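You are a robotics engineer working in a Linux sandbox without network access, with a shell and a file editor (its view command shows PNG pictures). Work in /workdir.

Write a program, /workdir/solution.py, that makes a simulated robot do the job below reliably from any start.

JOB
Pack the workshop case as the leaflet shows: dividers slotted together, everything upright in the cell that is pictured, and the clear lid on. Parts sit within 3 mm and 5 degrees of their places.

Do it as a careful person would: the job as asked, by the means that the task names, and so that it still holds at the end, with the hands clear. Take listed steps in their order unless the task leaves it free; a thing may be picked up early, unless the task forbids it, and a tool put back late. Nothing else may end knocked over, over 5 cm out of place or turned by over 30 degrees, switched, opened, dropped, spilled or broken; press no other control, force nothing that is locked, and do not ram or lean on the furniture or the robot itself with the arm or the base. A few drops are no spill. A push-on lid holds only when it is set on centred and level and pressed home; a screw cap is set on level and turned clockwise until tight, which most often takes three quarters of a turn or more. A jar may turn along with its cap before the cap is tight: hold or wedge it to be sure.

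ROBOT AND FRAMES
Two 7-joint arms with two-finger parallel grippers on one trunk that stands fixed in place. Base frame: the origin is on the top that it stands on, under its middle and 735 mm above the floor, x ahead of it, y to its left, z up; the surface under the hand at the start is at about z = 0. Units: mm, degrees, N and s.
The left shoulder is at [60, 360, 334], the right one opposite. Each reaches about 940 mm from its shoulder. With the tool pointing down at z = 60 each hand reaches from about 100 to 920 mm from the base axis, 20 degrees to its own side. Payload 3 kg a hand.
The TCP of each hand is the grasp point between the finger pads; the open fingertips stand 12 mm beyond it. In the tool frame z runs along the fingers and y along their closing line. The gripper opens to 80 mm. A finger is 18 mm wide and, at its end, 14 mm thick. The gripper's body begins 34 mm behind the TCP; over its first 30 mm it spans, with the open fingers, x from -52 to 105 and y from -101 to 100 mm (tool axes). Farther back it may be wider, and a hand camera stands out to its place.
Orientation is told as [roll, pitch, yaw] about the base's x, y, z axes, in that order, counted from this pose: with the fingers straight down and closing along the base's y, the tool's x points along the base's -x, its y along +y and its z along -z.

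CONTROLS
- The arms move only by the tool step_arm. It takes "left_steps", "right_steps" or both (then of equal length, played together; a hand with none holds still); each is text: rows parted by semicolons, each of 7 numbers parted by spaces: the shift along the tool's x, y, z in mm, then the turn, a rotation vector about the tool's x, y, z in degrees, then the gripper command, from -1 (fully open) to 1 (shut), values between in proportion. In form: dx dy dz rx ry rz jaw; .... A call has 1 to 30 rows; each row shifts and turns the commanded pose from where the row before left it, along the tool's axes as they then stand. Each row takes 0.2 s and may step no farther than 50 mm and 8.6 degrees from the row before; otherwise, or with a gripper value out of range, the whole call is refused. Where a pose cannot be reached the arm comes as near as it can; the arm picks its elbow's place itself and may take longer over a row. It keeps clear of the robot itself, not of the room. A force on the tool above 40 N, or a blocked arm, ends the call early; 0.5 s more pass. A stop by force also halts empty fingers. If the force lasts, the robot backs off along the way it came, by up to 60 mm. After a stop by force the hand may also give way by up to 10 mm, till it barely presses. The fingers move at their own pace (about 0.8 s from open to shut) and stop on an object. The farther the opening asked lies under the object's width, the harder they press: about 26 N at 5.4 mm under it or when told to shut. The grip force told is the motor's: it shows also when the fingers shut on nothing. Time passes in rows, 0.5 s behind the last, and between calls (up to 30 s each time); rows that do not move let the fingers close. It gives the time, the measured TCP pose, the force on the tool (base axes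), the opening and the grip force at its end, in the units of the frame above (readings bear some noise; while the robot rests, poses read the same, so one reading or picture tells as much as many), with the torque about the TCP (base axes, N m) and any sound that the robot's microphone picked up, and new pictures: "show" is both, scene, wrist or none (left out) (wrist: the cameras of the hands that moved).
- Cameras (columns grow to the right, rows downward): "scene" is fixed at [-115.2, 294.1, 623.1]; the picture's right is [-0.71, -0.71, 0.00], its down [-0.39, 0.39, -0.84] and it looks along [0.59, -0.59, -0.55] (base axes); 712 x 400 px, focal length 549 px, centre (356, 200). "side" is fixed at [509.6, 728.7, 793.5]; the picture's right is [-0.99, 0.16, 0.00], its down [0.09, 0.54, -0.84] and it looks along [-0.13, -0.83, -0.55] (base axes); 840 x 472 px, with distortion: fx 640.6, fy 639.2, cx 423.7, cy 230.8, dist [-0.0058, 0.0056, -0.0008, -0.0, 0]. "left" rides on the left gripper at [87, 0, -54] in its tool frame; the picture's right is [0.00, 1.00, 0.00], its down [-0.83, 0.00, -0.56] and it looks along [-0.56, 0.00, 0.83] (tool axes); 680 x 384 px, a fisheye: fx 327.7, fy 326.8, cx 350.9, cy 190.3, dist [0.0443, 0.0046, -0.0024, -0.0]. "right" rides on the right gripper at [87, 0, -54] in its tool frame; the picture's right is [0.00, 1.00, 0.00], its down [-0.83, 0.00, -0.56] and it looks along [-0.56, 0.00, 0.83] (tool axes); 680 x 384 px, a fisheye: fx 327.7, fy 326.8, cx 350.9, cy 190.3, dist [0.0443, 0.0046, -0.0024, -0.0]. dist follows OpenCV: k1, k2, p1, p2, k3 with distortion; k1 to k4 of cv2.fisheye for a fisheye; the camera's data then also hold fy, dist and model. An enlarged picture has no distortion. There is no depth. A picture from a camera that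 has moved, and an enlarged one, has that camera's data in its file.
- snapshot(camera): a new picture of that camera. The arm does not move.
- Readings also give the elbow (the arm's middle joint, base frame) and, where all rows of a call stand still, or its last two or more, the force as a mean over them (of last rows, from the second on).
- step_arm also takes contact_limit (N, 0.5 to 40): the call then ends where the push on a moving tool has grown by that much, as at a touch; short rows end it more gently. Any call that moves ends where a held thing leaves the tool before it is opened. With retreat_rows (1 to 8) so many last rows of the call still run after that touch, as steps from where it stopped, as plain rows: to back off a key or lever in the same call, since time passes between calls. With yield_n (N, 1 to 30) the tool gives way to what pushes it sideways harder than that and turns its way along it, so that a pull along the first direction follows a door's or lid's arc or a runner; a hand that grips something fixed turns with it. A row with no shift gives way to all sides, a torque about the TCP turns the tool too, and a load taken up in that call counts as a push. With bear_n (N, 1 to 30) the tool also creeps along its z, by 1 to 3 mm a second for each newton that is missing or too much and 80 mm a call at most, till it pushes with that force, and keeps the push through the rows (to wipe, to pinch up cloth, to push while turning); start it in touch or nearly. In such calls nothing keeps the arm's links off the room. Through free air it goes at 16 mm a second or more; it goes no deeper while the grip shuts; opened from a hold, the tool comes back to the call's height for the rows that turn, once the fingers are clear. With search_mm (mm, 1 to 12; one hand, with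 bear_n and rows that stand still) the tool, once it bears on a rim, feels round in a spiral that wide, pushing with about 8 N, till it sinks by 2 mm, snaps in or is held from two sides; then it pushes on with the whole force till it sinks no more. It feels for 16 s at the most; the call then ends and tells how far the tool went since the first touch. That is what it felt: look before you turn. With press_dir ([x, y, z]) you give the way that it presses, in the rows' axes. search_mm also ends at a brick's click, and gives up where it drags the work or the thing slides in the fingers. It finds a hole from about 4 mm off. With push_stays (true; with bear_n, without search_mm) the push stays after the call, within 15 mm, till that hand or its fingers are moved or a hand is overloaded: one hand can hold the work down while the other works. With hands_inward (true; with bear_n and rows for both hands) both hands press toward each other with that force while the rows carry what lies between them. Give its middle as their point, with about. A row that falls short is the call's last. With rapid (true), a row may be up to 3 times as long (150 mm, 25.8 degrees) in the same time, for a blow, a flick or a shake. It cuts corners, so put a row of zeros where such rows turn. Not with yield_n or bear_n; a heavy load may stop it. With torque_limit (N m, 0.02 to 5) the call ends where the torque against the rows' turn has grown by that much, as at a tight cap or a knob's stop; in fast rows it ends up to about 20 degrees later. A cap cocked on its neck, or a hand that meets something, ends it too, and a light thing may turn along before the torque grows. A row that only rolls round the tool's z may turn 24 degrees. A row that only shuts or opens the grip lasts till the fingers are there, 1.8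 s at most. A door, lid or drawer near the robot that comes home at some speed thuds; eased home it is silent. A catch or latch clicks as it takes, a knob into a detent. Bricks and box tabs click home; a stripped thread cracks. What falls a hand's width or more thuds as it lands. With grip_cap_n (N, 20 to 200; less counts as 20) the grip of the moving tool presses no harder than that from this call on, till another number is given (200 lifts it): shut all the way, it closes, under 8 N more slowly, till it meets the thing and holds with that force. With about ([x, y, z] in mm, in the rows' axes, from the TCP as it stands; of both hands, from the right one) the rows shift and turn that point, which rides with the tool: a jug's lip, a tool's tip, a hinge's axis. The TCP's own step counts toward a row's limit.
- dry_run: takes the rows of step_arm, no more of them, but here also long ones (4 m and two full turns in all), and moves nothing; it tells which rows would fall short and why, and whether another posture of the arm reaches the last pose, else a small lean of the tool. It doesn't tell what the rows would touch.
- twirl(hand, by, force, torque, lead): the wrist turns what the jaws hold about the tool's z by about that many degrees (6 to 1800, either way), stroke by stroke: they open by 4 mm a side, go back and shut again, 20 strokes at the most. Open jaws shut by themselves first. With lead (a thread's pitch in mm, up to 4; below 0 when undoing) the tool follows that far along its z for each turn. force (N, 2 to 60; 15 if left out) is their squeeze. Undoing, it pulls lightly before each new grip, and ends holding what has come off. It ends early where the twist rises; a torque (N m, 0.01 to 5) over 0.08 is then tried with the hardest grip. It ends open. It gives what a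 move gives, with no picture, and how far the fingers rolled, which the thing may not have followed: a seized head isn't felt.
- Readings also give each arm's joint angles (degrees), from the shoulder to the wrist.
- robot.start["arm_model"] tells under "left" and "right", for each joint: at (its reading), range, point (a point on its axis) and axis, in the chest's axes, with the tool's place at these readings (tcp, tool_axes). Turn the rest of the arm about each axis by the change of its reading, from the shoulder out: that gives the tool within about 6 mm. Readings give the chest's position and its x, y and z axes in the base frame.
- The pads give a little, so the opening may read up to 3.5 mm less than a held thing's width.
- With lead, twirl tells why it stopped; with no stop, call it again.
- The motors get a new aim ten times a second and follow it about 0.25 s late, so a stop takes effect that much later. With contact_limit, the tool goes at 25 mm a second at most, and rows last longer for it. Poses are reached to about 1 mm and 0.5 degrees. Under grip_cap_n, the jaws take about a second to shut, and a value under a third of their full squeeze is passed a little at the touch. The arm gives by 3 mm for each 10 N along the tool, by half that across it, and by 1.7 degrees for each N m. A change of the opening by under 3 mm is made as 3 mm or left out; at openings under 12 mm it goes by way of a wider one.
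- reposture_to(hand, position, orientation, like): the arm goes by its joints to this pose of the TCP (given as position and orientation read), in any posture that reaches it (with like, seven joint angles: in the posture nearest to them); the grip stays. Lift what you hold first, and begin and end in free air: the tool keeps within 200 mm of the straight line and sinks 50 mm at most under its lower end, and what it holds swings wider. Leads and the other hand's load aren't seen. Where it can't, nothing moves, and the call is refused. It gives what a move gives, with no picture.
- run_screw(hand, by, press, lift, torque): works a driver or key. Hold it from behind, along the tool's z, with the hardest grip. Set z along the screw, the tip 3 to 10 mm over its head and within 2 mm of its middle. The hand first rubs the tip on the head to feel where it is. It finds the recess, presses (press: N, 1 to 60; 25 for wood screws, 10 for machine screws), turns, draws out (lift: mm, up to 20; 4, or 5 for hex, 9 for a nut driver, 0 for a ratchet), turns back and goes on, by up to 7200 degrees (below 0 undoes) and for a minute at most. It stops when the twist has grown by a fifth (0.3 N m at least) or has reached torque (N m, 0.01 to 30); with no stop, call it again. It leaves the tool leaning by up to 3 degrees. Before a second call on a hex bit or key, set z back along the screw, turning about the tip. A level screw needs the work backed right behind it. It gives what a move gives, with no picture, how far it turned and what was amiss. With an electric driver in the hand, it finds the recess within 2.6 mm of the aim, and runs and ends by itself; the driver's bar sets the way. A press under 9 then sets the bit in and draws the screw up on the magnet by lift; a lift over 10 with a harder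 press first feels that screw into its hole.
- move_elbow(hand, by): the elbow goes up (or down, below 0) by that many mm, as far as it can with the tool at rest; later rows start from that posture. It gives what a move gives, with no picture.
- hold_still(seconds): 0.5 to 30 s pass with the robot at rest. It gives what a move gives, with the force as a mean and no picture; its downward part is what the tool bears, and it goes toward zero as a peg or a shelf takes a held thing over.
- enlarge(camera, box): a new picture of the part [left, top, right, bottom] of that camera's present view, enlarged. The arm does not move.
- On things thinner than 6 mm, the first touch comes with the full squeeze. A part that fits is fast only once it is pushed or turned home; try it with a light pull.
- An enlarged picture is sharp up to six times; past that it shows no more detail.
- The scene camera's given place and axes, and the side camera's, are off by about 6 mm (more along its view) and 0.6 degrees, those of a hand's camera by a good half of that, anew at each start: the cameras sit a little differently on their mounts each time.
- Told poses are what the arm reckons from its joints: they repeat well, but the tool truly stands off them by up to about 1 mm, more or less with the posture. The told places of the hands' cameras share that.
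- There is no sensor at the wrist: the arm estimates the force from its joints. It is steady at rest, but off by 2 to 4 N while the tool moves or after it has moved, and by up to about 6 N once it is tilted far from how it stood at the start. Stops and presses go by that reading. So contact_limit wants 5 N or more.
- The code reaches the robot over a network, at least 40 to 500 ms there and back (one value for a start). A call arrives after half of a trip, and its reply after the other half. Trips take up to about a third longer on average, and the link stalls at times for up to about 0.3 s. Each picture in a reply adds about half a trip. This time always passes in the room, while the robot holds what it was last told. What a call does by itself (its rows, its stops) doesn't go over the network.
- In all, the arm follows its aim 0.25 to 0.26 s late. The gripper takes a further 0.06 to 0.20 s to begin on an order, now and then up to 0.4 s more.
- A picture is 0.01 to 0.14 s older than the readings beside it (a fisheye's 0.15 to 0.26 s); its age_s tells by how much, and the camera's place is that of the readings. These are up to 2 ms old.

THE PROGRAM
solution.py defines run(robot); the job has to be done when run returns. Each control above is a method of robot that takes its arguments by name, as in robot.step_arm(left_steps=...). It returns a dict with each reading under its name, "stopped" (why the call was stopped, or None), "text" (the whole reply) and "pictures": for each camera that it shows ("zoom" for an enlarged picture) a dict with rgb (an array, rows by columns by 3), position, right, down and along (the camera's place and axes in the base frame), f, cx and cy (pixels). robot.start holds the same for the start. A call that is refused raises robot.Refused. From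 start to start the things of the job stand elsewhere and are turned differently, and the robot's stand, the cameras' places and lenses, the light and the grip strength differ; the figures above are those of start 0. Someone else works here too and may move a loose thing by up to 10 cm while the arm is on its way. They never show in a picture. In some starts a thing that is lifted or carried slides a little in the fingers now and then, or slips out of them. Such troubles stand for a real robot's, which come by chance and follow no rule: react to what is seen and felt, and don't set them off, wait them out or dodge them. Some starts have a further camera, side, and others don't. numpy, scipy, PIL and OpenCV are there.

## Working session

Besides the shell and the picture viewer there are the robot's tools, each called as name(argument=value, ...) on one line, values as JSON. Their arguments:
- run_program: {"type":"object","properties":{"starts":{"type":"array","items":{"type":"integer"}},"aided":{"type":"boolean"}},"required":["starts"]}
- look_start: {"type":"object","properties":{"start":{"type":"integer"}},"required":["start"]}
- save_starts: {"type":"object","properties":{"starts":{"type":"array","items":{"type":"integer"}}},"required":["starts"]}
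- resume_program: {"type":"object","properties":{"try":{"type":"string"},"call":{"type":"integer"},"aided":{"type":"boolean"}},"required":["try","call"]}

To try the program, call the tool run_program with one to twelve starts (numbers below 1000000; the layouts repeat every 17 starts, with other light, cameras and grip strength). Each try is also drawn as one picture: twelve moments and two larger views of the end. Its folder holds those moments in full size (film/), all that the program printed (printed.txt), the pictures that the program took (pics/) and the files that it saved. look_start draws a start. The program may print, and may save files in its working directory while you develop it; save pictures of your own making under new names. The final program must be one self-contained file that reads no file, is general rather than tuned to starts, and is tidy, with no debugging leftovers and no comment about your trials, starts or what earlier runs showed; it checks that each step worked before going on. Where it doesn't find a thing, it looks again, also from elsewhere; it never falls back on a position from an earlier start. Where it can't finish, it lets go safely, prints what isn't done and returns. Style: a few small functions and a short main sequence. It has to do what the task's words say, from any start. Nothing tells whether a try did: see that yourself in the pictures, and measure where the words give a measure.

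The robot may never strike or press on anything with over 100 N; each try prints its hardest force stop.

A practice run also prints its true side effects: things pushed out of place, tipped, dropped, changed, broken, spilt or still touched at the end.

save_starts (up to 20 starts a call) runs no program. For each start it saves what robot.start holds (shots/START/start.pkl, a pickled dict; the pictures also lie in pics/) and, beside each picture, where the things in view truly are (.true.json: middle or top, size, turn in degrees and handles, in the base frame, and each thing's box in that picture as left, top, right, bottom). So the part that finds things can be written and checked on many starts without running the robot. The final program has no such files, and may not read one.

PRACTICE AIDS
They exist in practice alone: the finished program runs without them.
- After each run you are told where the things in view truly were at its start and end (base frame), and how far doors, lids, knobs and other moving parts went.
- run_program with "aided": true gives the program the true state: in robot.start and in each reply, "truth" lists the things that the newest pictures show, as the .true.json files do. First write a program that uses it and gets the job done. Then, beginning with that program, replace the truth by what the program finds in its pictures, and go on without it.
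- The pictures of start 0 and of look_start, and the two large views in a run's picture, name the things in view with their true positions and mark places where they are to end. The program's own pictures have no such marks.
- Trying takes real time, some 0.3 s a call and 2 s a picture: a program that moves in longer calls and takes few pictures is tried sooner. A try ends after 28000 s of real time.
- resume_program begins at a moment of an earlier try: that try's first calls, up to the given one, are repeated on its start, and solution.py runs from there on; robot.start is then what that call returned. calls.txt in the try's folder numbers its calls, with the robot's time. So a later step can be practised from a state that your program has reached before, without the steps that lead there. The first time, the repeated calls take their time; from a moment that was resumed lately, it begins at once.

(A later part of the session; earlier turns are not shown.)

```bash
cd /workdir && sed -n 1,330p src/5_job.py
```

```text
# ---------------------------------------------------------------- what is where

def apart(thing, a, b):
    """How far the thing lies from itself in the two poses: sideways and in height."""
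    gaps = apply(a, thing.corners()) - apply(b, thing.corners())
    sideways = norm((a - b)[:2, 3]) if thing.round else norm(gaps[:, :2], axis=1).max()
    return sideways, np.abs(gaps[:, 2]).max()


def find(views, thing, others=(), slack=STANDING, lifts=(0,)):
    """Find the thing anywhere over the board, standing on it or lifted by so much; None if it is not there."""
    pose, score = max((search(views, thing, (350, -370), (210, 320), BOARD + thing.size[2] + lift, None, others)
                       for lift in lifts), key=itemgetter(1))
    view = min(views, key=lambda v: norm(v.camera[:2, 3] - pose[:2, 3]) - 1000 * v.share(thing, pose))
    pose, support = fit(view, thing, pose, slack)
    return pose if score + support > .7 and score > .25 else None


def refind(view, thing, span, slack=STANDING, lifts=(0,), least=.4):
    """Measure the thing within span of where it is expected; None if it is not there."""
    pose, support = fit(view, thing, thing.pose, slack)
    if support < .8:
        *middle, top, _, _, yaw = figures(thing.pose)
        yaws = yaw + min(3, 180 / norm(thing.size[:2])) * np.arange(-span // 4, span // 4 + 1)
        start, score = max((search([view], thing, middle, span, top + lift, [yaw] if thing.round else yaws)
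                            for lift in lifts), key=itemgetter(1))
        if score > .35:
            pose, support = max((pose, support), fit(view, thing, start, slack), key=itemgetter(1))
    return pose if support > least else None


class Scene:
    held = None

    def __init__(self):
        self.case, self.parts, self.leaflet, self.room = make_case(), make_parts(), make_leaflet(), make_room()
        self.lid, self.packed, self.area, self.wood = self.parts[-1], [], None, None

    def obstacles(self, *but):
        return [thing for thing in (self.room, self.leaflet, self.case, *self.parts)
                if thing.pose is not None and thing not in (self.held, *but)]

    def loose(self):
        return [part for part in self.parts if part not in (self.held, *self.packed)]

    def locate(self, thing, pose):
        """Note where a thing is. The case has its front toward the robot, and takes its contents along."""
        if pose is None:
            raise Trouble(f'the {thing.name} is not where it was looked for')
        if thing is self.case:
            pose = pose if pose[0, 1] > 0 else pose @ frame(yaw=180)
            for part in self.packed:
                part.pose = pose @ inv(thing.pose) @ part.pose
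        thing.pose = pose

    def take_stock(self, view):
        """Note how far the things are spread at the start, where the dividers' racks are, and the wood's colour."""
        corners = np.vstack([apply(part.pose, part.corners()) for part in self.parts])[:, :2]
        self.area = np.array([corners.min(0), corners.max(0)])
        self.room.blocks += [(*(part.pose @ frame(end * part.size[0]))[:2, 3], 16, 18, BOARD + 8, 0, 0)
                             for part in self.parts if part.thin for end in (-.32, .32)]
        rim = view.project(apply(self.case.pose, rectangle(227, 115)[:, :3]))[0]
        self.wood = np.median(sample(view.rgb, rim[None])[0], axis=0)

    def lookalikes(self, part):
        """Boxes round what could be mistaken for the part."""
        def colour(thing):
            return thing.tint if thing.coloured else thing.thin

        boxes = [other.box(other.pose) for other in self.parts if other is not part and colour(other) == colour(part)]
        boxes.append((self.leaflet.pose @ frame(-12, lean=20) @ frame(z=150), (0, 900, 300)))
        for side in (-1, 1) if part.thin else ():
            boxes += [(self.case.pose @ frame(y=side * 57.5), (233, 5, 0)),
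                      (self.case.pose @ frame(side * 113.5), (5, 121, 0))]
        return [(pose, np.add(size, 4)) for pose, size in boxes]

    def greys(self, part):
        """Boxes round what looks grey or white behind the part: the top all round the board, and the clear lid."""
        middle, size = self.area.mean(0), np.ptp(self.area, axis=0) + 30
        boxes = [(frame(*middle + size * way, BOARD), (*size, 1)) for way in product((-1, 0, 1), repeat=2) if any(way)]
        return boxes + [(self.lid.pose @ frame(z=-40), (241, 129, 33))] * (part is not self.lid)

    def hunt_for(self, part, views):
        """Note where a part that has gone astray most likely lies, with any side up. Returns whether it is seen."""
        maps = [evidence(view, part, self.wood, self.lookalikes(part), self.greys(part)) for view in views]
        pose, score, side = max(((*hunt(views, maps, side, self.area), side) for side in (part, part.flat) if side),
                                key=itemgetter(1))
        x, y, z, roll, lean, yaw = figures(pose)
        tilt, lift = (10, 10) if part is self.lid else (7, 2.5)    # as much as that is taken for none
        if abs(roll) < tilt and abs(lean) < (2 if part.thin else tilt):
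            pose = frame(x, y, z if z > BOARD + side.size[2] + lift else BOARD + side.size[2], yaw=yaw)
        note('hunt', part.name, figures(pose), score, side is part, tr(part, pose))
        part.pose = pose @ inv(side.shift)
        return score > .21

    def case_seen(self, view):
        """The case and its contents as one thing, without the edges that are hidden in this view."""
        case, edges, coloured = copy(self.case), [self.case.edges], [False] * len(self.case.edges)
        for part in self.packed:
            own = part.edges[part.edges[:, 4] != 0] if part.thin else part.edges
            pose = inv(self.case.pose) @ part.pose
            edges.append(np.c_[apply(pose, own[:, :3]), own[:, 3:] @ pose[:3, :3].T].round(2))
            coloured += [not part.thin] * len(own)
        boxes = [part.box(raised(part.pose, -1)) for part in self.packed if not part.thin]
        clear = view.past(boxes, apply(case.pose, np.vstack(edges)[:, :3]))
        case.edges, case.coloured = np.vstack(edges)[clear], np.array(coloured)[clear]
        case.pose = frame(*case.pose[:2, 3], BOARD + case.size[2], yaw=figures(case.pose)[5])
        case.tint = brightness if boxes else WOOD
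        return case

    def settle(self, part, pose, tolerance=3.3):
        """Note where a part that is let go has come to rest; if that is its place, it is packed."""
        self.locate(part, pose)
        seat = self.case.pose @ part.place
        x, y, _, _, _, yaw = figures(inv(seat) @ pose)
        level_pose, turn = seat @ frame(x, y, yaw=yaw), (yaw + part.symmetry / 2) % part.symmetry - part.symmetry / 2
        note('result', np.array([x, y, turn, apart(part, pose, level_pose)[1]]))
        if np.hypot(x, y) < tolerance and (part.round or abs(turn) < 6) and apart(part, pose, level_pose)[1] < 6:
            part.pose = seat if part.thin else level_pose
            self.packed.append(part)

    def has_room(self, thing, pose, margin):
        """Whether the thing could stand there with this margin all round."""
        x, y = (np.linspace(-half, half, int(half)) for half in np.divide(thing.size[:2], 2) + margin)
        ground = apply(pose, np.dstack(np.meshgrid(x, y, 0)).reshape(-1, 3))
        covers = (depth_inside(block, other.pose, ground)
                  for other in self.obstacles(thing.whole, *self.packed) for block in other.blocks)
        return not any(np.any((inside > -1) & (top > BOARD + 1)) for inside, top in covers)

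    def free_spots(self, part):
        """Where on the board the part could stand with room around it, the nearest spots first."""
        low, high = self.area
        spots = sorted(product(*map(np.arange, low + 2, high, (12, 12))), key=lambda s: norm(s - part.pose[:2, 3]))
        for spot, yaw in product(spots, figures(self.case.pose)[5] + np.arange(0, part.symmetry, 90)):
            pose = frame(*spot, BOARD + part.size[2], yaw=yaw)
            corners = apply(pose, part.corners())[:, :2]
            if np.all((corners > low) & (corners < high)) and self.has_room(part, pose, 11 if part.whole.small else 3):
                yield pose


# ---------------------------------------------------------------- fitting parts in

def slot_in(arm, seat):
    """Set a divider on the rim beside its grooves, sweep it across them end by end, and press it home."""
    def goal(along, across, lift):
        return seat @ frame(along, across, lift) @ inv(arm.grip)

    def height():
        return (inv(seat) @ arm.pose @ arm.grip)[2, 3]

    arm.go(goal(0, -4, CASE_DEPTH + 4))
    if not arm.move(goal(0, -4, CASE_DEPTH - 5), step=1, contact_limit=6):
        return False
    rim = height()
    note('rim', figures(inv(seat) @ arm.pose @ arm.grip))
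    corners = [(1.2, -2.5), (1.2, 2.5), (-1.2, 2.5), (-1.2, -2.5)] * 2
    arm.move(*[goal(*corner, rim - 1 - (k + 1) // 2) for k, corner in enumerate(corners)],
             goal(0, 0, rim - 6), step=1)
    for _ in range(2):
        arm.move(goal(0, 0, rim - CASE_DEPTH - 4), step=2.5, contact_limit=8)
        stop = height()
        note('sunk', rim - stop)
        if rim - stop > CASE_DEPTH - 2.5:
            return True
        arm.move(*[goal(x, y / 2, stop - 1 - k / 2) for k, (x, y) in enumerate(corners)], goal(0, 0, stop), step=1)
    return False


def level(arm, case, place):
    """Press a divider that has swung in the fingers on the wall that runs along it, so that it is level again."""
    wall = place.copy()
    wall[:2, 3] = (0, 57.5) if arm.load.size[0] > 200 else (np.copysign(113.5, place[0, 3]), 0)
    wall = raised(case @ wall, CASE_DEPTH)
    arm.go(raised(wall, 25) @ inv(arm.grip))
    if arm.move(raised(wall, -12) @ inv(arm.grip), step=2, contact_limit=26):
        x, y, _, _, _, yaw = figures(arm.pose @ arm.grip)
        arm.grip = inv(arm.pose) @ frame(x, y, wall[2, 3], yaw=yaw)
    arm.go(raised(arm.pose, 30))


def lower_in(arm, seat, drop):
    """Lower a part to its seat, or as near to it as the fingers get; wiggle it if it meets an edge."""
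    for wiggle in (1.5, 0):
        arm.move(raised(seat, drop or -3) @ inv(arm.grip), step=3, contact_limit=6)
        note('left', figures(inv(seat) @ arm.pose @ arm.grip), drop)
        if (arm.pose @ arm.grip - seat)[2, 3] < drop + 3:
            return True
        if wiggle:
            corners = wiggle * np.array([(1, 1), (-1, 1), (-1, -1), (1, -1), (1, 1), (0, 0)])
            arm.move(*[frame(x, y, -1.5) @ arm.pose for x, y in corners], step=1)
    return False


# ---------------------------------------------------------------- the job

class Job(Scene):
    def __init__(self, robot):
        super().__init__()
        self.right = Arm(robot, 'right', (60, -360, 334), (-135, 135), frame(420, -540, 450), (420, -380, 230),
                         ((0, 16), (-55, 36), (55, 36)), frame(425, -130, 260, roll=70))
        self.left = Arm(robot, 'left', (60, 360, 334), (-275, 55), frame(400, 250, 360, yaw=-90), (400, -150, 230),
                        ((-90, 4), (-180, 8), (-260, 28)), frame(425, -130, 260, roll=20, yaw=180))
        self.refused, self.surveys, self.setbacks = robot.Refused, 0, 0

    @property
    def holder(self):
        return next((arm for arm in (self.left, self.right) if arm.load), None)

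    @property
    def held(self):
        return self.holder and self.holder.load.whole

    def use(self, arm):
        """Get the other arm out of the way."""
        other = self.left if arm is self.right else self.right
        if norm((other.pose - other.rest)[:3, 3]) > 10:
            other.travel(other.rest, self.obstacles())
            if other is self.left and abs(other.joints[2]) > 60:
                other.straighten()

    def prepare(self, arm):
        self.use(arm)
        if not arm.calibrated:
            self.calibrate(arm)

    def overview(self, ys=(-540, -370, -200)):
        """Pictures of the board from above, each time from a slightly different place."""
        self.use(self.right)
        x, shift = ((425, 0), (455, 35), (405, -35))[self.surveys % 3]
        views = []
        for y in np.add(ys, shift):
            self.right.travel(frame(x, y, 310, lean=28) @ DOWN, self.obstacles())
            views.append(self.right.look(np.array([(110, y - 230, 40), (590, y + 230, 40)])))
        return views

    def survey(self):
        """Look the whole board over and note where everything is. Returns the views."""
        self.surveys += 1
        if not self.right.calibrated:
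            self.locate(self.case, find(self.overview([-370]), self.case, (), ROUGHLY, (-6, 0, 6)))
            self.calibrate(self.right)
        views = self.overview()
        if self.leaflet.pose is None:
            self.leaflet.pose = search(views, self.leaflet, (550, -370), 80, 0, np.arange(-15, 15, .5))[0]
        self.locate(self.case, refind(views[1], self.case_seen(views[1]), 110))
        found = [self.case]
        for part in self.loose():
            pose = None if part.astray else find(views, part, found)
            part.astray = pose is None and self.area is not None
            if not part.astray:
                self.locate(part, pose)
                found.append(part)
        if self.area is None:
            self.take_stock(views[1])
        return views

    def look_round(self, part):
        """Pictures of the part from four sides."""
        arm, views, middle = self.right, [], part.box(part.pose)[0][:3, 3]
        half = min(part.size[0] / 2, 80) + 30
        for dx, dy in ((0, -150), (-100, 0), (0, 150), (100, 0)):
            pose = frame(middle[0] + dx, middle[1] + dy, 270, lean=32 + dx / 7) @ DOWN @ frame(*-arm.eye[:3, 3])
            arm.travel(arm.nearest_clear(pose, self.obstacles()), self.obstacles())
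            views.append(arm.look(middle + half * np.array(list(product((-1, 1), (-1, 1), (0,))))))
        return views

    def track_down(self, part):
        """Find out how a part lies that has gone astray: it may be in its place, or stand on the board."""
        self.hunt_for(part, self.survey())
        views = self.look_round(part)
        if not self.hunt_for(part, views):
            raise Trouble(f'the {part.name} is nowhere to be seen')
        if part.symmetry == 360 and slant(part.pose) < 1:    # only its outline tells which way it faces
            part.pose = search(views, part, part.pose[:2, 3], 2, part.pose[2, 3])[0]
        x, y, top, _, _, yaw = figures(part.pose)
        standing = frame(x, y, BOARD + part.size[2], yaw=yaw)
        if slant(part.pose) < 1 and top < standing[2, 3] + 5 and self.has_room(part, standing, -3 * (not part.thin)):
            part.pose, part.astray = standing, False
        elif part is not self.lid:    # the lid has to be pressed home
            self.settle(part, part.pose, tolerance=5)

    def find_case(self, arm):
        """Measure the case from close by; returns the view and how far the case has moved."""
        view, expected = arm.look(apply(self.case.pose, self.case.corners())), self.case.pose
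        self.locate(self.case, refind(view, self.case_seen(view), 8, least=.25 if arm.load is self.lid else .4))
        return view, apart(self.case, self.case.pose, expected)[0]

    def calibrate(self, arm):
        """Work out how the hand's camera sits from how it sees the case from three sides."""
        seen = []
        for yaw, lean in arm.outlooks:
            pose = frame(*self.case.pose[:3, 3], 0, lean, yaw) @ DOWN
            pose = pose @ frame(*-apply(arm.eye, np.array([[0, 0, 230 + 10 * self.setbacks]]))[0])
            arm.travel(arm.nearest_clear(pose, self.obstacles()), self.obstacles())
            view = arm.look(apply(self.case.pose, self.case.corners(15)))
            pose = refind(view, self.case_seen(view), 20, ROUGHLY, range(-12, 13, 3))
            if pose is None:
                raise Trouble('the case is not where it was')
            seen.append((view.camera, inv(view.camera) @ pose))

        def misfit(x):
            case = frame(x[6], x[7], BOARD + self.case.size[2], yaw=x[8])
            errors = [figures(inv(case) @ camera @ frame(*x[:6]) @ pose) for camera, pose in seen]
            return np.r_[(errors / np.repeat((.4, .1), 3)).ravel(), x[:6] / np.repeat((4, .5), 3)]

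        result = least_squares(misfit, np.r_[np.zeros(6), figures(pose)[[0, 1, 5]]])
        note('mount', result.x[:6], np.abs(result.fun).max())
        if np.abs(result.fun).max() > 5:
            raise Trouble('the views of the case do not agree')
        arm.mount, arm.calibrated = frame(*result.x[:6]), True

    def plan_draw(self):
        """The arm that can draw a case that stands too near outward, its first pose, and how far; or None."""
        shifts = range(int(CASE_DISTANCE - self.case.pose[0, 3]), 8, -2)
        shift = next((s for s in shifts if self.has_room(self.case, self.case.pose @ frame(y=s), 4)), 0)
        for arm, lean in product((self.right, self.left), range(0, 53, 4)) if shift else ():
            start = self.case.pose @ frame(y=38, yaw=90) @ grip_pose(lean, 0, 12)
            if not arm.load and arm.reaches(start) and headroom(start, 42, self.obstacles()) > 0:
                return arm, start, shift

    def draw_case(self, arm, start, shift):
        """Draw the case outward with two fingers behind its far wall."""
        self.prepare(arm)
        arm.gap = 42
        arm.travel(raised(start, 40), self.obstacles())
        if self.find_case(arm)[1] > 4 or arm.move(start, step=5, contact_limit=7):
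            raise Trouble('the fingers do not get into the case')
        arm.move(frame(*self.case.pose[:3, 1] * (8 + shift)) @ start, step=3)
```

```bash
cd /workdir && sed -n 330,610p src/5_job.py; cat src/9_debug.py
```

```text
        arm.move(frame(*self.case.pose[:3, 1] * (8 + shift)) @ start, step=3)
        arm.go(frame(x=-6) @ arm.pose, frame(-6, 0, 40) @ arm.pose)
        self.locate(self.case, self.case.pose @ frame(y=shift))
        self.find_case(arm)

    def pick(self, part, plan):
        """Grip the part and lift it. One that stands upright is first measured from close by."""
        arm, twist = plan.arm, frame(yaw=plan.twist)
        self.prepare(arm)
        arm.gap = plan.gap
        arm.travel(backed(part.pose @ twist @ plan.grip, 50), self.obstacles())
        if not part.whole.astray:
            expected = part.pose
            self.locate(part, refind(arm.look(apply(part.pose, part.corners(12))), part, 12))
            if apart(part, part.pose, expected)[0] > 5:
                raise Trouble(f'the {part.name} has been moved')
        arm.grasp(part, part.pose @ twist, plan.grip)
        arm.go(raised(arm.pose, 100 if part.whole.astray else 50))

    def hand_over(self, divider, give, take):
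        """Pinch a divider that lies flat by its edges, and pass it to the other hand."""
        giver, taker = give.arm, take.arm
        self.prepare(taker)
        self.pick(divider.flat.at(divider.pose @ divider.flat.shift), give)
        giver.travel(giver.meeting @ inv(giver.grip), self.obstacles())
        pose, taker.gap = giver.pose @ giver.grip @ inv(divider.flat.shift), 24
        taker.travel(backed(pose @ take.grip, 50), self.obstacles())
        taker.grasp(divider, pose, take.grip)
        giver.load = None
        giver.set_gap(44)
        giver.go(giver.pose @ frame(z=-60))

    def sight(self, arm):
        """Measure how the held part sits in the fingers, and where the case is. Returns whether that worked."""
        part = copy(arm.load)
        outline = apply(arm.grip, part.corners(8))
        outline[:, 0] = np.maximum(outline[:, 0], -40)
        view = arm.look(apply(arm.pose, outline), at_load=True)
        part.pose = arm.pose @ arm.grip
        pose = refind(view, part, 12, HELD if part.small else HELD_LEVEL, (0,) if part.thin else (0, -4, -8))
        if pose is not None:
            arm.grip = inv(arm.pose) @ pose
        if self.find_case(arm)[1] > 6:
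            raise Trouble('the case has been moved')
        return pose is not None

    def put_in(self, arm, turn, drop):
        """Bring the held part over its place, aim it from two heights, and fit it in."""
        part = arm.load
        place = part.place @ turn
        entry = max(part.size[2] - place[2, 3], drop)

        def goal(lift):
            return raised(self.case.pose @ place, lift) @ inv(arm.grip)

        def fits(bias):
            for lift in (8, 4):
                if not self.sight(arm):
                    return False
                arm.go(goal(entry + lift))
            seat = self.case.pose @ place
            if part.thin:
                return slot_in(arm, seat @ frame(bias))
            drop = drop_heights(part, seat, inv(arm.grip), self.obstacles())
            return drop < entry + 4 and lower_in(arm, seat, drop)

        self.use(arm)
        arm.travel(goal(entry + 30), self.obstacles())
        for bias in (0, 1, -1, 1.8, -1.8) if part.thin else (0, 0, 0):
            if part.thin and (bias or part.astray):
                level(arm, self.case.pose, place)
            arm.go(goal(entry + 30))
            if fits(bias):
                return self.let_go_in_case(arm)
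            arm.go(raised(arm.pose, (goal(entry + 30) - arm.pose)[2, 3]))
        self.set_down(arm)
        raise Trouble(f'the {part.name} does not go in')

    def let_go_in_case(self, arm):
        """Let go of the part, the lid after a firm push, and see whether it lies in its place."""
        part = arm.load
        if part is self.lid:
            arm.move(*[raised(arm.pose, -9)] * 3, arm.pose, step=1.5)
        place = inv(self.case.pose) @ arm.pose @ arm.grip
        place = frame(*part.place[:3, 3], yaw=figures(place)[5])
        part.pose, part.astray = self.case.pose @ place, True
        arm.release()
        view = arm.look(apply(part.pose, part.corners())) if part is self.lid else self.find_case(arm)[0]
        part.pose = self.case.pose @ place
        self.settle(part, refind(view, part, 8, LOOSELY, range(0, 30, 7)))

    def plan(self, part, target=None, moved=None, to=None):
        """A grip that brings the part to the target, or else to its place, if one thing were moved or gone."""
        obstacles, start = self.obstacles(part.whole, moved), part.pose
        if moved is part:
            start = to
        elif to is not None:
            obstacles.append(moved.at(to))
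        arms = (self.left, self.right) if part.size[0] > 200 else (self.right, self.left)
        target = self.case.pose @ part.place if target is None else target
        return plan_grip(arms, part, start, target, obstacles, variety=4 * max(self.setbacks - 1, 0))

    def shifts(self, part):
        """Things that can be gripped, each with the spots from which the part is nearer to being packed."""
        movable = [thing for thing in self.loose() if not (thing.thin or thing.astray) and self.plan(thing, thing.pose)]
        movable.sort(key=lambda thing: norm((thing.pose - part.pose)[:2, 3]))
        for target, thing in product((None, part.pose), movable):
            if target is None if thing is part else self.plan(part, target, thing):
                yield thing, (spot for spot in self.free_spots(thing) if self.plan(part, target, thing, spot))
        for thing in movable:
            if thing is not part and norm((thing.pose - part.pose)[:2, 3]) < 150:
                yield thing, (spot for spot in self.free_spots(thing) if norm((spot - part.pose)[:2, 3]) > 200)

    def make_way(self, part):
        """Shift the part to where it can be gripped better, or a thing that keeps the hand from it."""
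        for thing, spots in self.shifts(part):
            for spot in spots:
                plan = self.plan(thing, spot)
                if plan:
                    self.pick(thing, plan)
                    return self.set_down(plan.arm, [spot])
        raise Trouble(f'no grip brings the {part.name} to its place')

    def set_down(self, arm, spots=()):
        """Set the held part down on the board, at one of these spots or else at the nearest free one."""
        part = arm.load
        for spot in chain(spots, self.free_spots(part)):
            if way := plan_release(arm, spot, self.obstacles()):
                part.pose = spot @ way[0]
                self.use(arm)
                arm.travel(raised(part.pose, 52) @ inv(arm.grip), self.obstacles())
                if arm.touch_down(part.pose @ inv(arm.grip)) > 20:
                    raise Trouble(f'something is in the way where the {part.name} was to stand')
                return arm.release()
        raise Trouble(f'there is no room to set the {part.name} down')

    def plan_rescue(self, part, ahead=True):
        """How to set a fallen part down upright, or so that it can be righted next: stand-in, grip and spot."""
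        def can_be_righted(pose):
            return self.plan_handover(part.at(pose)) if part.thin else self.plan_rescue(part.at(pose), False)

        for stand_in in stand_ins(part):
            upright = slant(stand_in.shift) < 45
            if (upright or ahead) and self.plan(stand_in, stand_in.pose):
                for spot in islice(self.free_spots(stand_in), 0, None, 1 if upright or part.thin else 5):
                    plan = self.plan(stand_in, spot)
                    if plan and (upright or can_be_righted(spot @ inv(stand_in.shift))):
                        return stand_in, plan, spot

    def plan_handover(self, divider):
        """Only on the board does the one notch of a short divider show for sure which edge is its top."""
        sure = divider.size[0] > 200 or divider.pose[2, 3] < BOARD + 8
        return sure and slant(divider.pose) > 50 and plan_handover(
            (self.left, self.right), divider, self.case.pose @ divider.place, self.obstacles(divider.whole))

    def pushes(self, part):
        """Heading, length and offset of pushes: first those after which a flat divider can be handed over,
        at once or after another push sideways; then random ones."""
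        if part.thin and slant(part.pose) > 50:
            x, y, _, _, _, yaw = figures(part.pose @ part.flat.shift)
            moves = product(range(10, 100, 10), range(-60, 61, 20), range(0, 360, 90))
            for length, aside, turn in sorted(moves, key=lambda move: move[0] + 4 * abs(move[1])):
                way = [frame(x, y, BOARD + 3, yaw=yaw + turn) @ frame(a * length, b * aside, yaw=-turn)
                       for a, b in ((.5, 0), (1, 0), (1, .5), (1, 1))]
                if (all(self.has_room(part.flat, pose, margin) for pose, margin in zip(way, (-5, -3, -3, -1)))
                        and self.plan_handover(part.at(way[-1] @ inv(part.flat.shift)))):
                    yield yaw + turn, length + 3, 0
        for heading in DICE.normal(np.degrees(np.arctan2(*-part.pose[1::-1, 2])), 70, 60):
            yield heading, 25, DICE.uniform(-.4, .4) * part.thin

    def nudge(self, part):
        """Push a part that cannot be gripped, near its top, with the side of the shut fingers."""
        skin = apply(part.pose, surface(part.box(part.pose)[1], part.round)[:, :3])
        level = max(skin[:, 2].max() - 12, skin[:, 2].min(), BOARD)
        skin = skin[skin[:, 2] >= level]
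        point = Thing(part.name, (1, 1, 1), None, None, 360, depths=(0,))
        point.whole, point.small, point.sheet, point.turns = part, False, True, np.arange(0, 360, 90)
        for heading, length, offset in self.pushes(part):
            aim = frame(*(skin.mean(0) + offset * part.size[0] * part.pose[:3, 0])[:2], level, yaw=heading)
            along, across, _ = apply(inv(aim), skin).T
            start = aim @ frame(along[np.abs(across) < 14].min(initial=0) - 19)
            if plan := self.plan(point.at(start), start @ frame(length + 5)):
                arm, plan.arm.gap = plan.arm, 0
                self.use(arm)
                arm.travel(raised(start @ plan.grip, 30), self.obstacles())
                if arm.touch_down(start @ plan.grip) < 3:
                    clear = raised(arm.pose, 1.3)
                    arm.move(clear, frame(*start[:3, 0] * (length + 5)) @ clear, step=3, contact_limit=10)
                return arm.go(raised(arm.pose, 50))
        raise Trouble(f'the {part.name} lies where the hands do not get at it')

    def rescue(self, part):
        """One step that brings a fallen part upright onto the board, or a divider upright into a hand."""
        if DICE.random() < (self.setbacks - 2) / 10:    # the same grip would only fail again
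            self.nudge(part)
        elif plan := part.thin and slant(part.pose) <= 50 and self.plan(part):
            self.pick(part, plan)
        elif plans := part.thin and self.plan_handover(part):
            self.hand_over(part, *plans)
        elif move := self.plan_rescue(part):
            stand_in, plan, spot = move
            self.pick(stand_in, plan)
            self.set_down(plan.arm, [spot])
        else:
            self.nudge(part)

    def advance(self, part):
        """One step that brings the part to its place, or at least nearer to it."""
        arm, draw = self.holder, self.plan_draw()
        if draw and self.setbacks < 4:
            self.draw_case(*draw)
        elif arm:
            if way := arm.load is part and plan_release(arm, self.case.pose @ part.place, self.obstacles()):
                self.put_in(arm, *way)
            else:
                self.set_down(arm)
        elif part.astray:
            self.track_down(part)
            if part.astray and part not in self.packed:
                self.rescue(part)
        elif plan := self.plan(part):
            self.pick(part, plan)
        else:
            self.make_way(part)

    def withdraw(self):
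        """Raise both hands clear; one that has lost its load opens first."""
        for arm in (self.left, self.right):
            if arm.load and not arm.holds():
                arm.load.whole.astray, arm.load = True, None
                arm.set_gap(20)
            arm.move(raised(arm.pose, max(140 - arm.pose[2, 3], 0)))

    def pack(self, part):
        """Pack this part, looking everything over anew after each setback. Returns whether it is packed."""
        self.setbacks, unsure = 0, self.area is None
        for _ in range(40):
            if part in self.packed or self.setbacks > 9:
                break
            try:
                if unsure:
                    self.withdraw()
                    self.survey()
                else:
                    self.advance(part)
                unsure = False
            except (Trouble, self.refused) as trouble:
                print(trouble)
                self.setbacks, unsure = self.setbacks + 1, True
        return part in self.packed

    def stand_clear(self):
        """Set down what is still held, if need be right under the hand, and bring both hands to rest."""
        for attempt in range(3):
            try:
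                self.withdraw()
                if (arm := self.holder) and attempt:
                    arm.touch_down(raised(arm.pose, BOARD + 16 - arm.pose[2, 3]))
                    arm.release()
                elif arm:
                    self.set_down(arm)
                self.use(self.left)
                return self.use(self.right)
            except (Trouble, self.refused) as trouble:
                print(trouble)


def run(robot):
    job = Job(robot)
    for part in job.parts:
        if not job.pack(part):
            break
    job.stand_clear()
    missing = [part.name for part in job.parts if part not in job.packed]
    print('Not packed: ' + ', '.join(missing) if missing else 'The case is packed and its lid is on.')


# DEBUG
import pickle, time, traceback
np.set_printoptions(precision=2, suppress=True, linewidth=220)
LOG = []; CALLS = []; TRUTH = {}; OUT = open('log.txt', 'w'); N = [0]; NOW = [0]; JOB = []
def say(*a): print(*a, file=OUT, flush=True)
def note(*a): say('   note', *[round(x, 1) if isinstance(x, float) else x for x in a])
TN = {'case': 'workshop case', 'lid': 'clear lid'}
def tr(thing, pose):
    w = TN.get(thing.name, thing.name).split()
    c = [t for t in TRUTH.get('t', []) if w[0] in t['name'] and w[-1] in t['name']]
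    if not c: return ''
    t = min(c, key=lambda t: norm(np.array(t['centre'][:2]) - pose[:2, 3]))
    return 'TRUE %s top %s yaw %s tilt %s' % (t['centre'][:2], t['foot_top_z'][1], t['yaw'], t['tilt'])
class Proxy:
    def __init__(s, r): s.r = r; s.start = r.start; s.Refused = r.Refused
    def __getattr__(s, n):
        def f(**k):
            r = getattr(s.r, n)(**k); N[0] += 1; CALLS.append((n, k, {a: b for a, b in r.items() if a != 'pictures'})); NOW[0] = r.get('t', NOW[0])
            if r.get('truth') and r.get('pictures'):
                t = r['truth']; TRUTH['t'] = t['things'] if isinstance(t, dict) else t
            if n == 'reposture_to' or (r.get('right_elbow') and r['right_elbow'][1] < -525 and n == 'step_arm'): say('   !elbow call', N[0], n, r['right_elbow'], r['right_joint angles'])
            if r.get('stopped'): say('   !stop call', N[0], r['stopped'][:230])
            for line in r.get('text', '').split('\n'):
                if any(w in line for w in ('sound', 'heard', 'microphone', 'click', 'thud', 'out of reach', 'short by', 'leant', 'struck', 'lean on')): say('   !text call', N[0], line[:190])
            return r
        return f
_fit = fit
def fit(view, thing, pose, slack, window=3):
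    p, s = _fit(view, thing, pose, slack, window); views = [view]
    LOG.append(dict(call=views[0].call, calls=[v.call for v in views], name=thing.name, camera=views[0].camera, start=pose, pose=p, slack=slack, support=s))
    if not QUIET[0]: say('   fit', views[0].call, thing.name, figures(p), 'd', figures(inv(pose) @ p), 'sup %.2f' % s, 'score %.2f' % SCORE[0], tr(thing, p))
    LOG[-1].update(score=SCORE[0], true=tr(thing, p), quiet=QUIET[0]); SCORE[0] = 0
    return p, s
_search = search
def search(views, thing, *a, **k):
    p, s = _search(views, thing, *a, **k)
    SCORE[0] = max(SCORE[0], s)
    return p, s
QUIET = [0]; SCORE = [0]
_look = Arm.look
def look(s, *a, **k):
    v = _look(s, *a, **k); v.call = N[0]; v.tool = s.pose
    np.savez_compressed('view%03d.npz' % N[0], rgb=np.uint8(v.rgb * 255 + .5), camera=v.camera, f=v.f, centre=v.centre, tool=s.pose, free=v.free)
    return v
Arm.look = look
def wrap(name, quiet=0):
    old = getattr(Job, name)
    def new(s, *a, **k):
        d = []
        for x in a:
            if isinstance(x, Thing): d.append(x.name)
            if isinstance(x, Arm): d.append('%s %s gap %.1f' % (x.side, x.load and x.load.name, x.opening))
            if isinstance(x, Plan) and name == 'pick':
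                g = x.grip; d.append('%s yaw %.0f lean %.0f off %s twist %s gap %s' % (x.arm.side, x.arm.heading(a[0].pose @ g), figures(g @ DOWN)[4], g[:3, 3], x.twist, x.gap))
        if name == 'put_in': d.append('yaw %.0f drop %.1f' % (a[0].heading(s.case.pose @ a[0].load.place @ a[1] @ inv(a[0].grip)), a[2]))
        if name != 'advance': say('%s [call %d t %.0f]' % (name, N[0], NOW[0]), *d)
        QUIET[0] += quiet
        try: r = old(s, *a, **k)
        except Trouble as t:
            if name in ('advance', 'survey'): say('   TROUBLE call', N[0], t)
            raise
        finally: QUIET[0] -= quiet
        if name == 'survey': say('    ', '; '.join('%s %s' % (p.name[:8], figures(p.pose)[[0, 1, 5]].round(1)) for p in [s.leaflet, s.case] + s.parts if p not in s.packed and not p.astray), 'ASTRAY', [p.name for p in s.loose() if p.astray])
        return r
    setattr(Job, name, new)
for n_ in ('calibrate', 'pick', 'put_in', 'set_down', 'make_way', 'advance', 'draw_case', 'track_down', 'rescue', 'hand_over', 'nudge'): wrap(n_)
wrap('survey', 1)
HUNTS = []; _hf = Scene.hunt_for
def hunt_for(s, part, views):
    HUNTS.append(dict(index=s.parts.index(part), calls=[v.call for v in views], boxes=s.lookalikes(part), greys=s.greys(part), wood=s.wood, area=s.area, truth=TRUTH.get('t'),
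                      poses=[p.pose for p in s.parts], case=s.case.pose, leaflet=s.leaflet.pose, blocks=s.room.blocks, packed=[s.parts.index(p) for p in s.packed]))
    try: ok = _hf(s, part, views); HUNTS[-1]['pose'] = part.pose; return ok
    finally: pickle.dump(HUNTS, open('hunts.pkl', 'wb'))
Scene.hunt_for = hunt_for
_run = run
def run(robot):
    t0 = time.time()
    try: _run(Proxy(robot))
    except Exception: say(traceback.format_exc()); print('EXC', traceback.format_exc()[-200:])
    finally: pickle.dump(LOG, open('log.pkl', 'wb')); pickle.dump(CALLS, open('calls.pkl', 'wb')); say('END t', NOW[0], 'calls', N[0], 'real %.0f' % (time.time() - t0))
```

```bash
cd /workdir && grep -n "leant\|TROUBLE\|set_down\|^pick\|!stop" runs/045_start1/log.txt | cut -c1-260 | head -70; cat cs.py
```

```text
9:pick [call 34 t 84] long divider left yaw -179 lean 16 off [-28.     0.    -1.98] twist 0 gap 15
22:   TROUBLE call 58 dropped on purpose
32:pick [call 93 t 208] long divider left yaw -187 lean 16 off [-28.     0.    -1.98] twist 0 gap 15
38:   !stop call 119 stopped in row 9 (left hand): the force on the tool changed by as much as was asked; the commanded pose now lies on the row's line, as far along as the tool got
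40:   !stop call 122 stopped in row 11 (left hand): the force on the tool changed by as much as was asked; the commanded pose now lies on the row's line, as far along as the tool got
46:pick [call 127 t 275] short divider right yaw 0 lean 16 off [30.    0.   -1.98] twist 0 gap 15
50:   TROUBLE call 142 dropped on purpose
60:pick [call 176 t 380] short divider left yaw 10 lean 52 off [45.    0.    9.09] twist 0 gap 40.2
61:set_down [call 184 t 430] left short divider gap 27.3
65:   TROUBLE call 187 the left arm did not get where it should: out of reach
68:set_down [call 199 t 461] left short divider gap 27.3
69:   !stop call 203 stopped in row 8 (left hand): the arm was blocked (forearm on something outside); the commanded pose is now the measured one
70:   !text call 203 the left forearm leant on something, up to 44 N
71:   !text call 204 the left forearm leant on something, up to 10 N
72:   !text call 205 the left forearm leant on something, up to 10 N
73:   !text call 206 the left forearm leant on something, up to 10 N
83:pick [call 229 t 543] short divider left yaw -270 lean 16 off [43.    0.   11.02] twist 0 gap 40.0
84:   !stop call 234 stopped in row 11 (left hand): the force on the tool changed by as much as was asked; the commanded pose now lies on the row's line, as far along as the tool got
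92:   !stop call 266 stopped in row 9 (right hand): the force on the tool changed by as much as was asked; the commanded pose now lies on the row's line, as far along as the tool got
94:   !stop call 269 stopped in row 10 (right hand): the force on the tool changed by as much as was asked; the commanded pose now lies on the row's line, as far along as the tool got
100:pick [call 274 t 639] short divider right yaw 1 lean 16 off [30.    0.   -1.98] twist 0 gap 15
105:   TROUBLE call 288 dropped on purpose
115:pick [call 322 t 730] short divider left yaw 9 lean 16 off [-1.    0.   11.02] twist 0 gap 40.0
116:set_down [call 330 t 758] left short divider gap 27.2
117:   !stop call 333 stopped in row 9 (left hand): the force on the tool changed by as much as was asked; the commanded pose now lies on the row's line, as far along as the tool got
126:pick [call 359 t 819] short divider left yaw 0 lean 8 off [43.    0.   10.14] twist 0 gap 40.0
127:   !stop call 364 stopped in row 12 (left hand): the force on the tool changed by as much as was asked; the commanded pose now lies on the row's line, as far along as the tool got
130:   !stop call 382 stopped in row 19 (right hand): the force on the tool changed by as much as was asked; the commanded pose now lies on the row's line, as far along as the tool got
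136:   !stop call 396 stopped in row 6 (right hand): the force on the tool changed by as much as was asked; the commanded pose now lies on the row's line, as far along as the tool got
138:   !stop call 399 stopped in row 11 (right hand): the force on the tool changed by as much as was asked; the commanded pose now lies on the row's line, as far along as the tool got
144:pick [call 404 t 917] short divider right yaw 0 lean 16 off [24.    0.   -1.98] twist 0 gap 15
153:   !stop call 427 stopped in row 7 (right hand): the force on the tool changed by as much as was asked; the commanded pose now lies on the row's line, as far along as the tool got
155:   !stop call 430 stopped in row 11 (right hand): the force on the tool changed by as much as was asked; the commanded pose now lies on the row's line, as far along as the tool got
"""cs.py run a b: calls"""
import pickle, sys, numpy as np, glob
np.set_printoptions(precision=1, suppress=True, linewidth=200)
C = pickle.load(open(glob.glob('runs/' + sys.argv[1])[0] + '/calls.pkl', 'rb'))
for i in range(int(sys.argv[2]) - 1, int(sys.argv[3])):
    n, k, r = C[i]
    if n != 'step_arm': continue
    s = 'left' if 'left_steps' in k else 'right'; rows = k[s + '_steps'].split(';')
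    print(i + 1, s[0], len(rows), 'rows', k.get('contact_limit', ''), np.array(r[s + '_position']), np.array(r[s + '_orientation']), 'gap', r[s + '_finger_gap'], 'F', np.array(r[s + '_wrist_force']), np.array(r[s + '_joint angles']).round() if len(sys.argv) > 4 else '', (r['stopped'] or '')[:60])
```

```bash
cd /workdir && grep -n "40 N\|TROUBLE\|set_down\|^pick\|!stop" runs/045_start0/log.txt | cut -c1-260 | head -70; cat kin.py | head -60
```

```text
5:pick [call 24 t 48] long divider left yaw -180 lean 16 off [-28.     0.    -1.98] twist 0 gap 15
14:   TROUBLE call 48 dropped on purpose
25:pick [call 83 t 196] long divider left yaw -220 lean 16 off [31.    0.   11.02] twist 0 gap 40.0
27:   !stop call 105 stopped in row 18 (right hand): the force on the tool changed by as much as was asked; the commanded pose now lies on the row's line, as far along as the tool got
35:   !stop call 119 stopped in row 5 (right hand): the force on the tool changed by as much as was asked; the commanded pose now lies on the row's line, as far along as the tool got
37:   !stop call 122 stopped in row 11 (right hand): the force on the tool changed by as much as was asked; the commanded pose now lies on the row's line, as far along as the tool got
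43:pick [call 127 t 292] short divider right yaw -0 lean 16 off [24.    0.   -1.98] twist 0 gap 15
52:   !stop call 150 stopped in row 6 (right hand): the force on the tool changed by as much as was asked; the commanded pose now lies on the row's line, as far along as the tool got
54:   !stop call 153 stopped in row 11 (right hand): the force on the tool changed by as much as was asked; the commanded pose now lies on the row's line, as far along as the tool got
60:pick [call 158 t 343] short divider right yaw -0 lean 16 off [24.    0.   -1.98] twist 0 gap 15
69:   !stop call 181 stopped in row 5 (right hand): the force on the tool changed by as much as was asked; the commanded pose now lies on the row's line, as far along as the tool got
71:   !stop call 184 stopped in row 11 (right hand): the force on the tool changed by as much as was asked; the commanded pose now lies on the row's line, as far along as the tool got
77:pick [call 189 t 393] short divider right yaw -0 lean 36 off [24.  0. -1.] twist 0 gap 15
81:   TROUBLE call 203 dropped on purpose
91:pick [call 237 t 489] short divider right yaw -0 lean 16 off [-1.    0.   11.02] twist 0 gap 40.0
92:   !stop call 241 stopped in row 11 (right hand): the force on the tool changed by as much as was asked; the commanded pose now lies on the row's line, as far along as the tool got
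93:set_down [call 244 t 514] right short divider gap 26.9
94:   !stop call 247 stopped in row 10 (right hand): the force on the tool passed its limit at 40 N (the readings are from after the stop); the commanded pose is now the measured one
103:pick [call 271 t 572] short divider left yaw -91 lean 8 off [31.    0.   10.14] twist 0 gap 40.0
104:   !stop call 276 stopped in row 11 (left hand): the force on the tool changed by as much as was asked; the commanded pose now lies on the row's line, as far along as the tool got
106:   !stop call 293 stopped in row 19 (right hand): the force on the tool changed by as much as was asked; the commanded pose now lies on the row's line, as far along as the tool got
113:   !stop call 307 stopped in row 8 (right hand): the force on the tool changed by as much as was asked; the commanded pose now lies on the row's line, as far along as the tool got
115:   !stop call 310 stopped in row 11 (right hand): the force on the tool changed by as much as was asked; the commanded pose now lies on the row's line, as far along as the tool got
import numpy as np,pickle
from scipy.spatial.transform import Rotation as Rot
from scipy.optimize import least_squares
from lib import rot
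st=pickle.load(open('shots/0/start.pkl','rb'))
def rod(a,t):
    K=np.array([[0,-a[2],a[1]],[a[2],0,-a[0]],[-a[1],a[0],0]]);return np.eye(3)+np.sin(t)*K+(1-np.cos(t))*K@K
class Kin:
    def __init__(s,hand='right'):
        m=st['arm_model'][hand];s.at=np.array(m['at']);s.rng=np.array(m['range']);c=np.array(st['chest position'])
        s.pt=np.array(m['point'])+c;s.ax=np.array(m['axis']);s.ax/=np.linalg.norm(s.ax,axis=1)[:,None];s.tcp=np.array(m['tcp'])+c;s.R0=np.array(m['tool_axes']).T
    def fk(s,q,full=False):
        R=np.eye(3);t=np.zeros(3);P=[];A=[]
        for i in range(7):
            P.append(R@s.pt[i]+t);A.append(R@s.ax[i])
            Q=rod(s.ax[i],np.radians(q[i]-s.at[i]));t=t+R@(s.pt[i]-Q@s.pt[i]);R=R@Q
        if full: return R@s.tcp+t,R@s.R0,np.array(P),np.array(A)
        return R@s.tcp+t,R@s.R0
    def ik(s,p,R,q0,w=0.0,it=150,margin=2,qn=None):
        q=np.array(q0,float);lo=s.rng[:,0]+margin;hi=s.rng[:,1]-margin
        for k in range(it):
            pp,RR,P,A=s.fk(q,True)
            e=np.r_[p-pp,200*Rot.from_matrix(R@RR.T).as_rotvec()]
            if np.abs(e).max()<0.02: break
            J=np.vstack([np.cross(A,pp-P).T,200*A.T])
            free=np.ones(7,bool)
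            for _ in range(3):
                Jf=J*free;dq=np.degrees(Jf.T@np.linalg.solve(Jf@Jf.T+25*np.eye(6),e))
                bad=((q>=hi)&(dq>0))|((q<=lo)&(dq<0))
                if not bad.any():break
                free&=~bad
            dq*=min(1,10/max(np.abs(dq).max(),1e-9));q=np.clip(q+dq,lo,hi)
        return q,np.abs(e).max()
if __name__=='__main__':
    k=Kin();print(k.fk([-12.2,-12.6,11.1,150.5,0.8,75.8,-2.7]))
    rng=np.random.default_rng(0)
    for p,rpy in [([222,-335,55],[0,0,0]),([250,-363,50],[0,0,90])]:
        sols=[]
        for i in range(150):
            q,e=k.ik(np.array(p),rot(rpy),rng.uniform(k.rng[:,0],k.rng[:,1]),it=80)
            if e<.1:
                _,_,P,_=k.fk(q,True)
                if P[3][2]>250: sols.append(np.r_[q,P[3],P[4]])
        print(p,rpy)
        for s in sorted(sols,key=lambda s:s[4]): print(np.round(s).astype(int))
```

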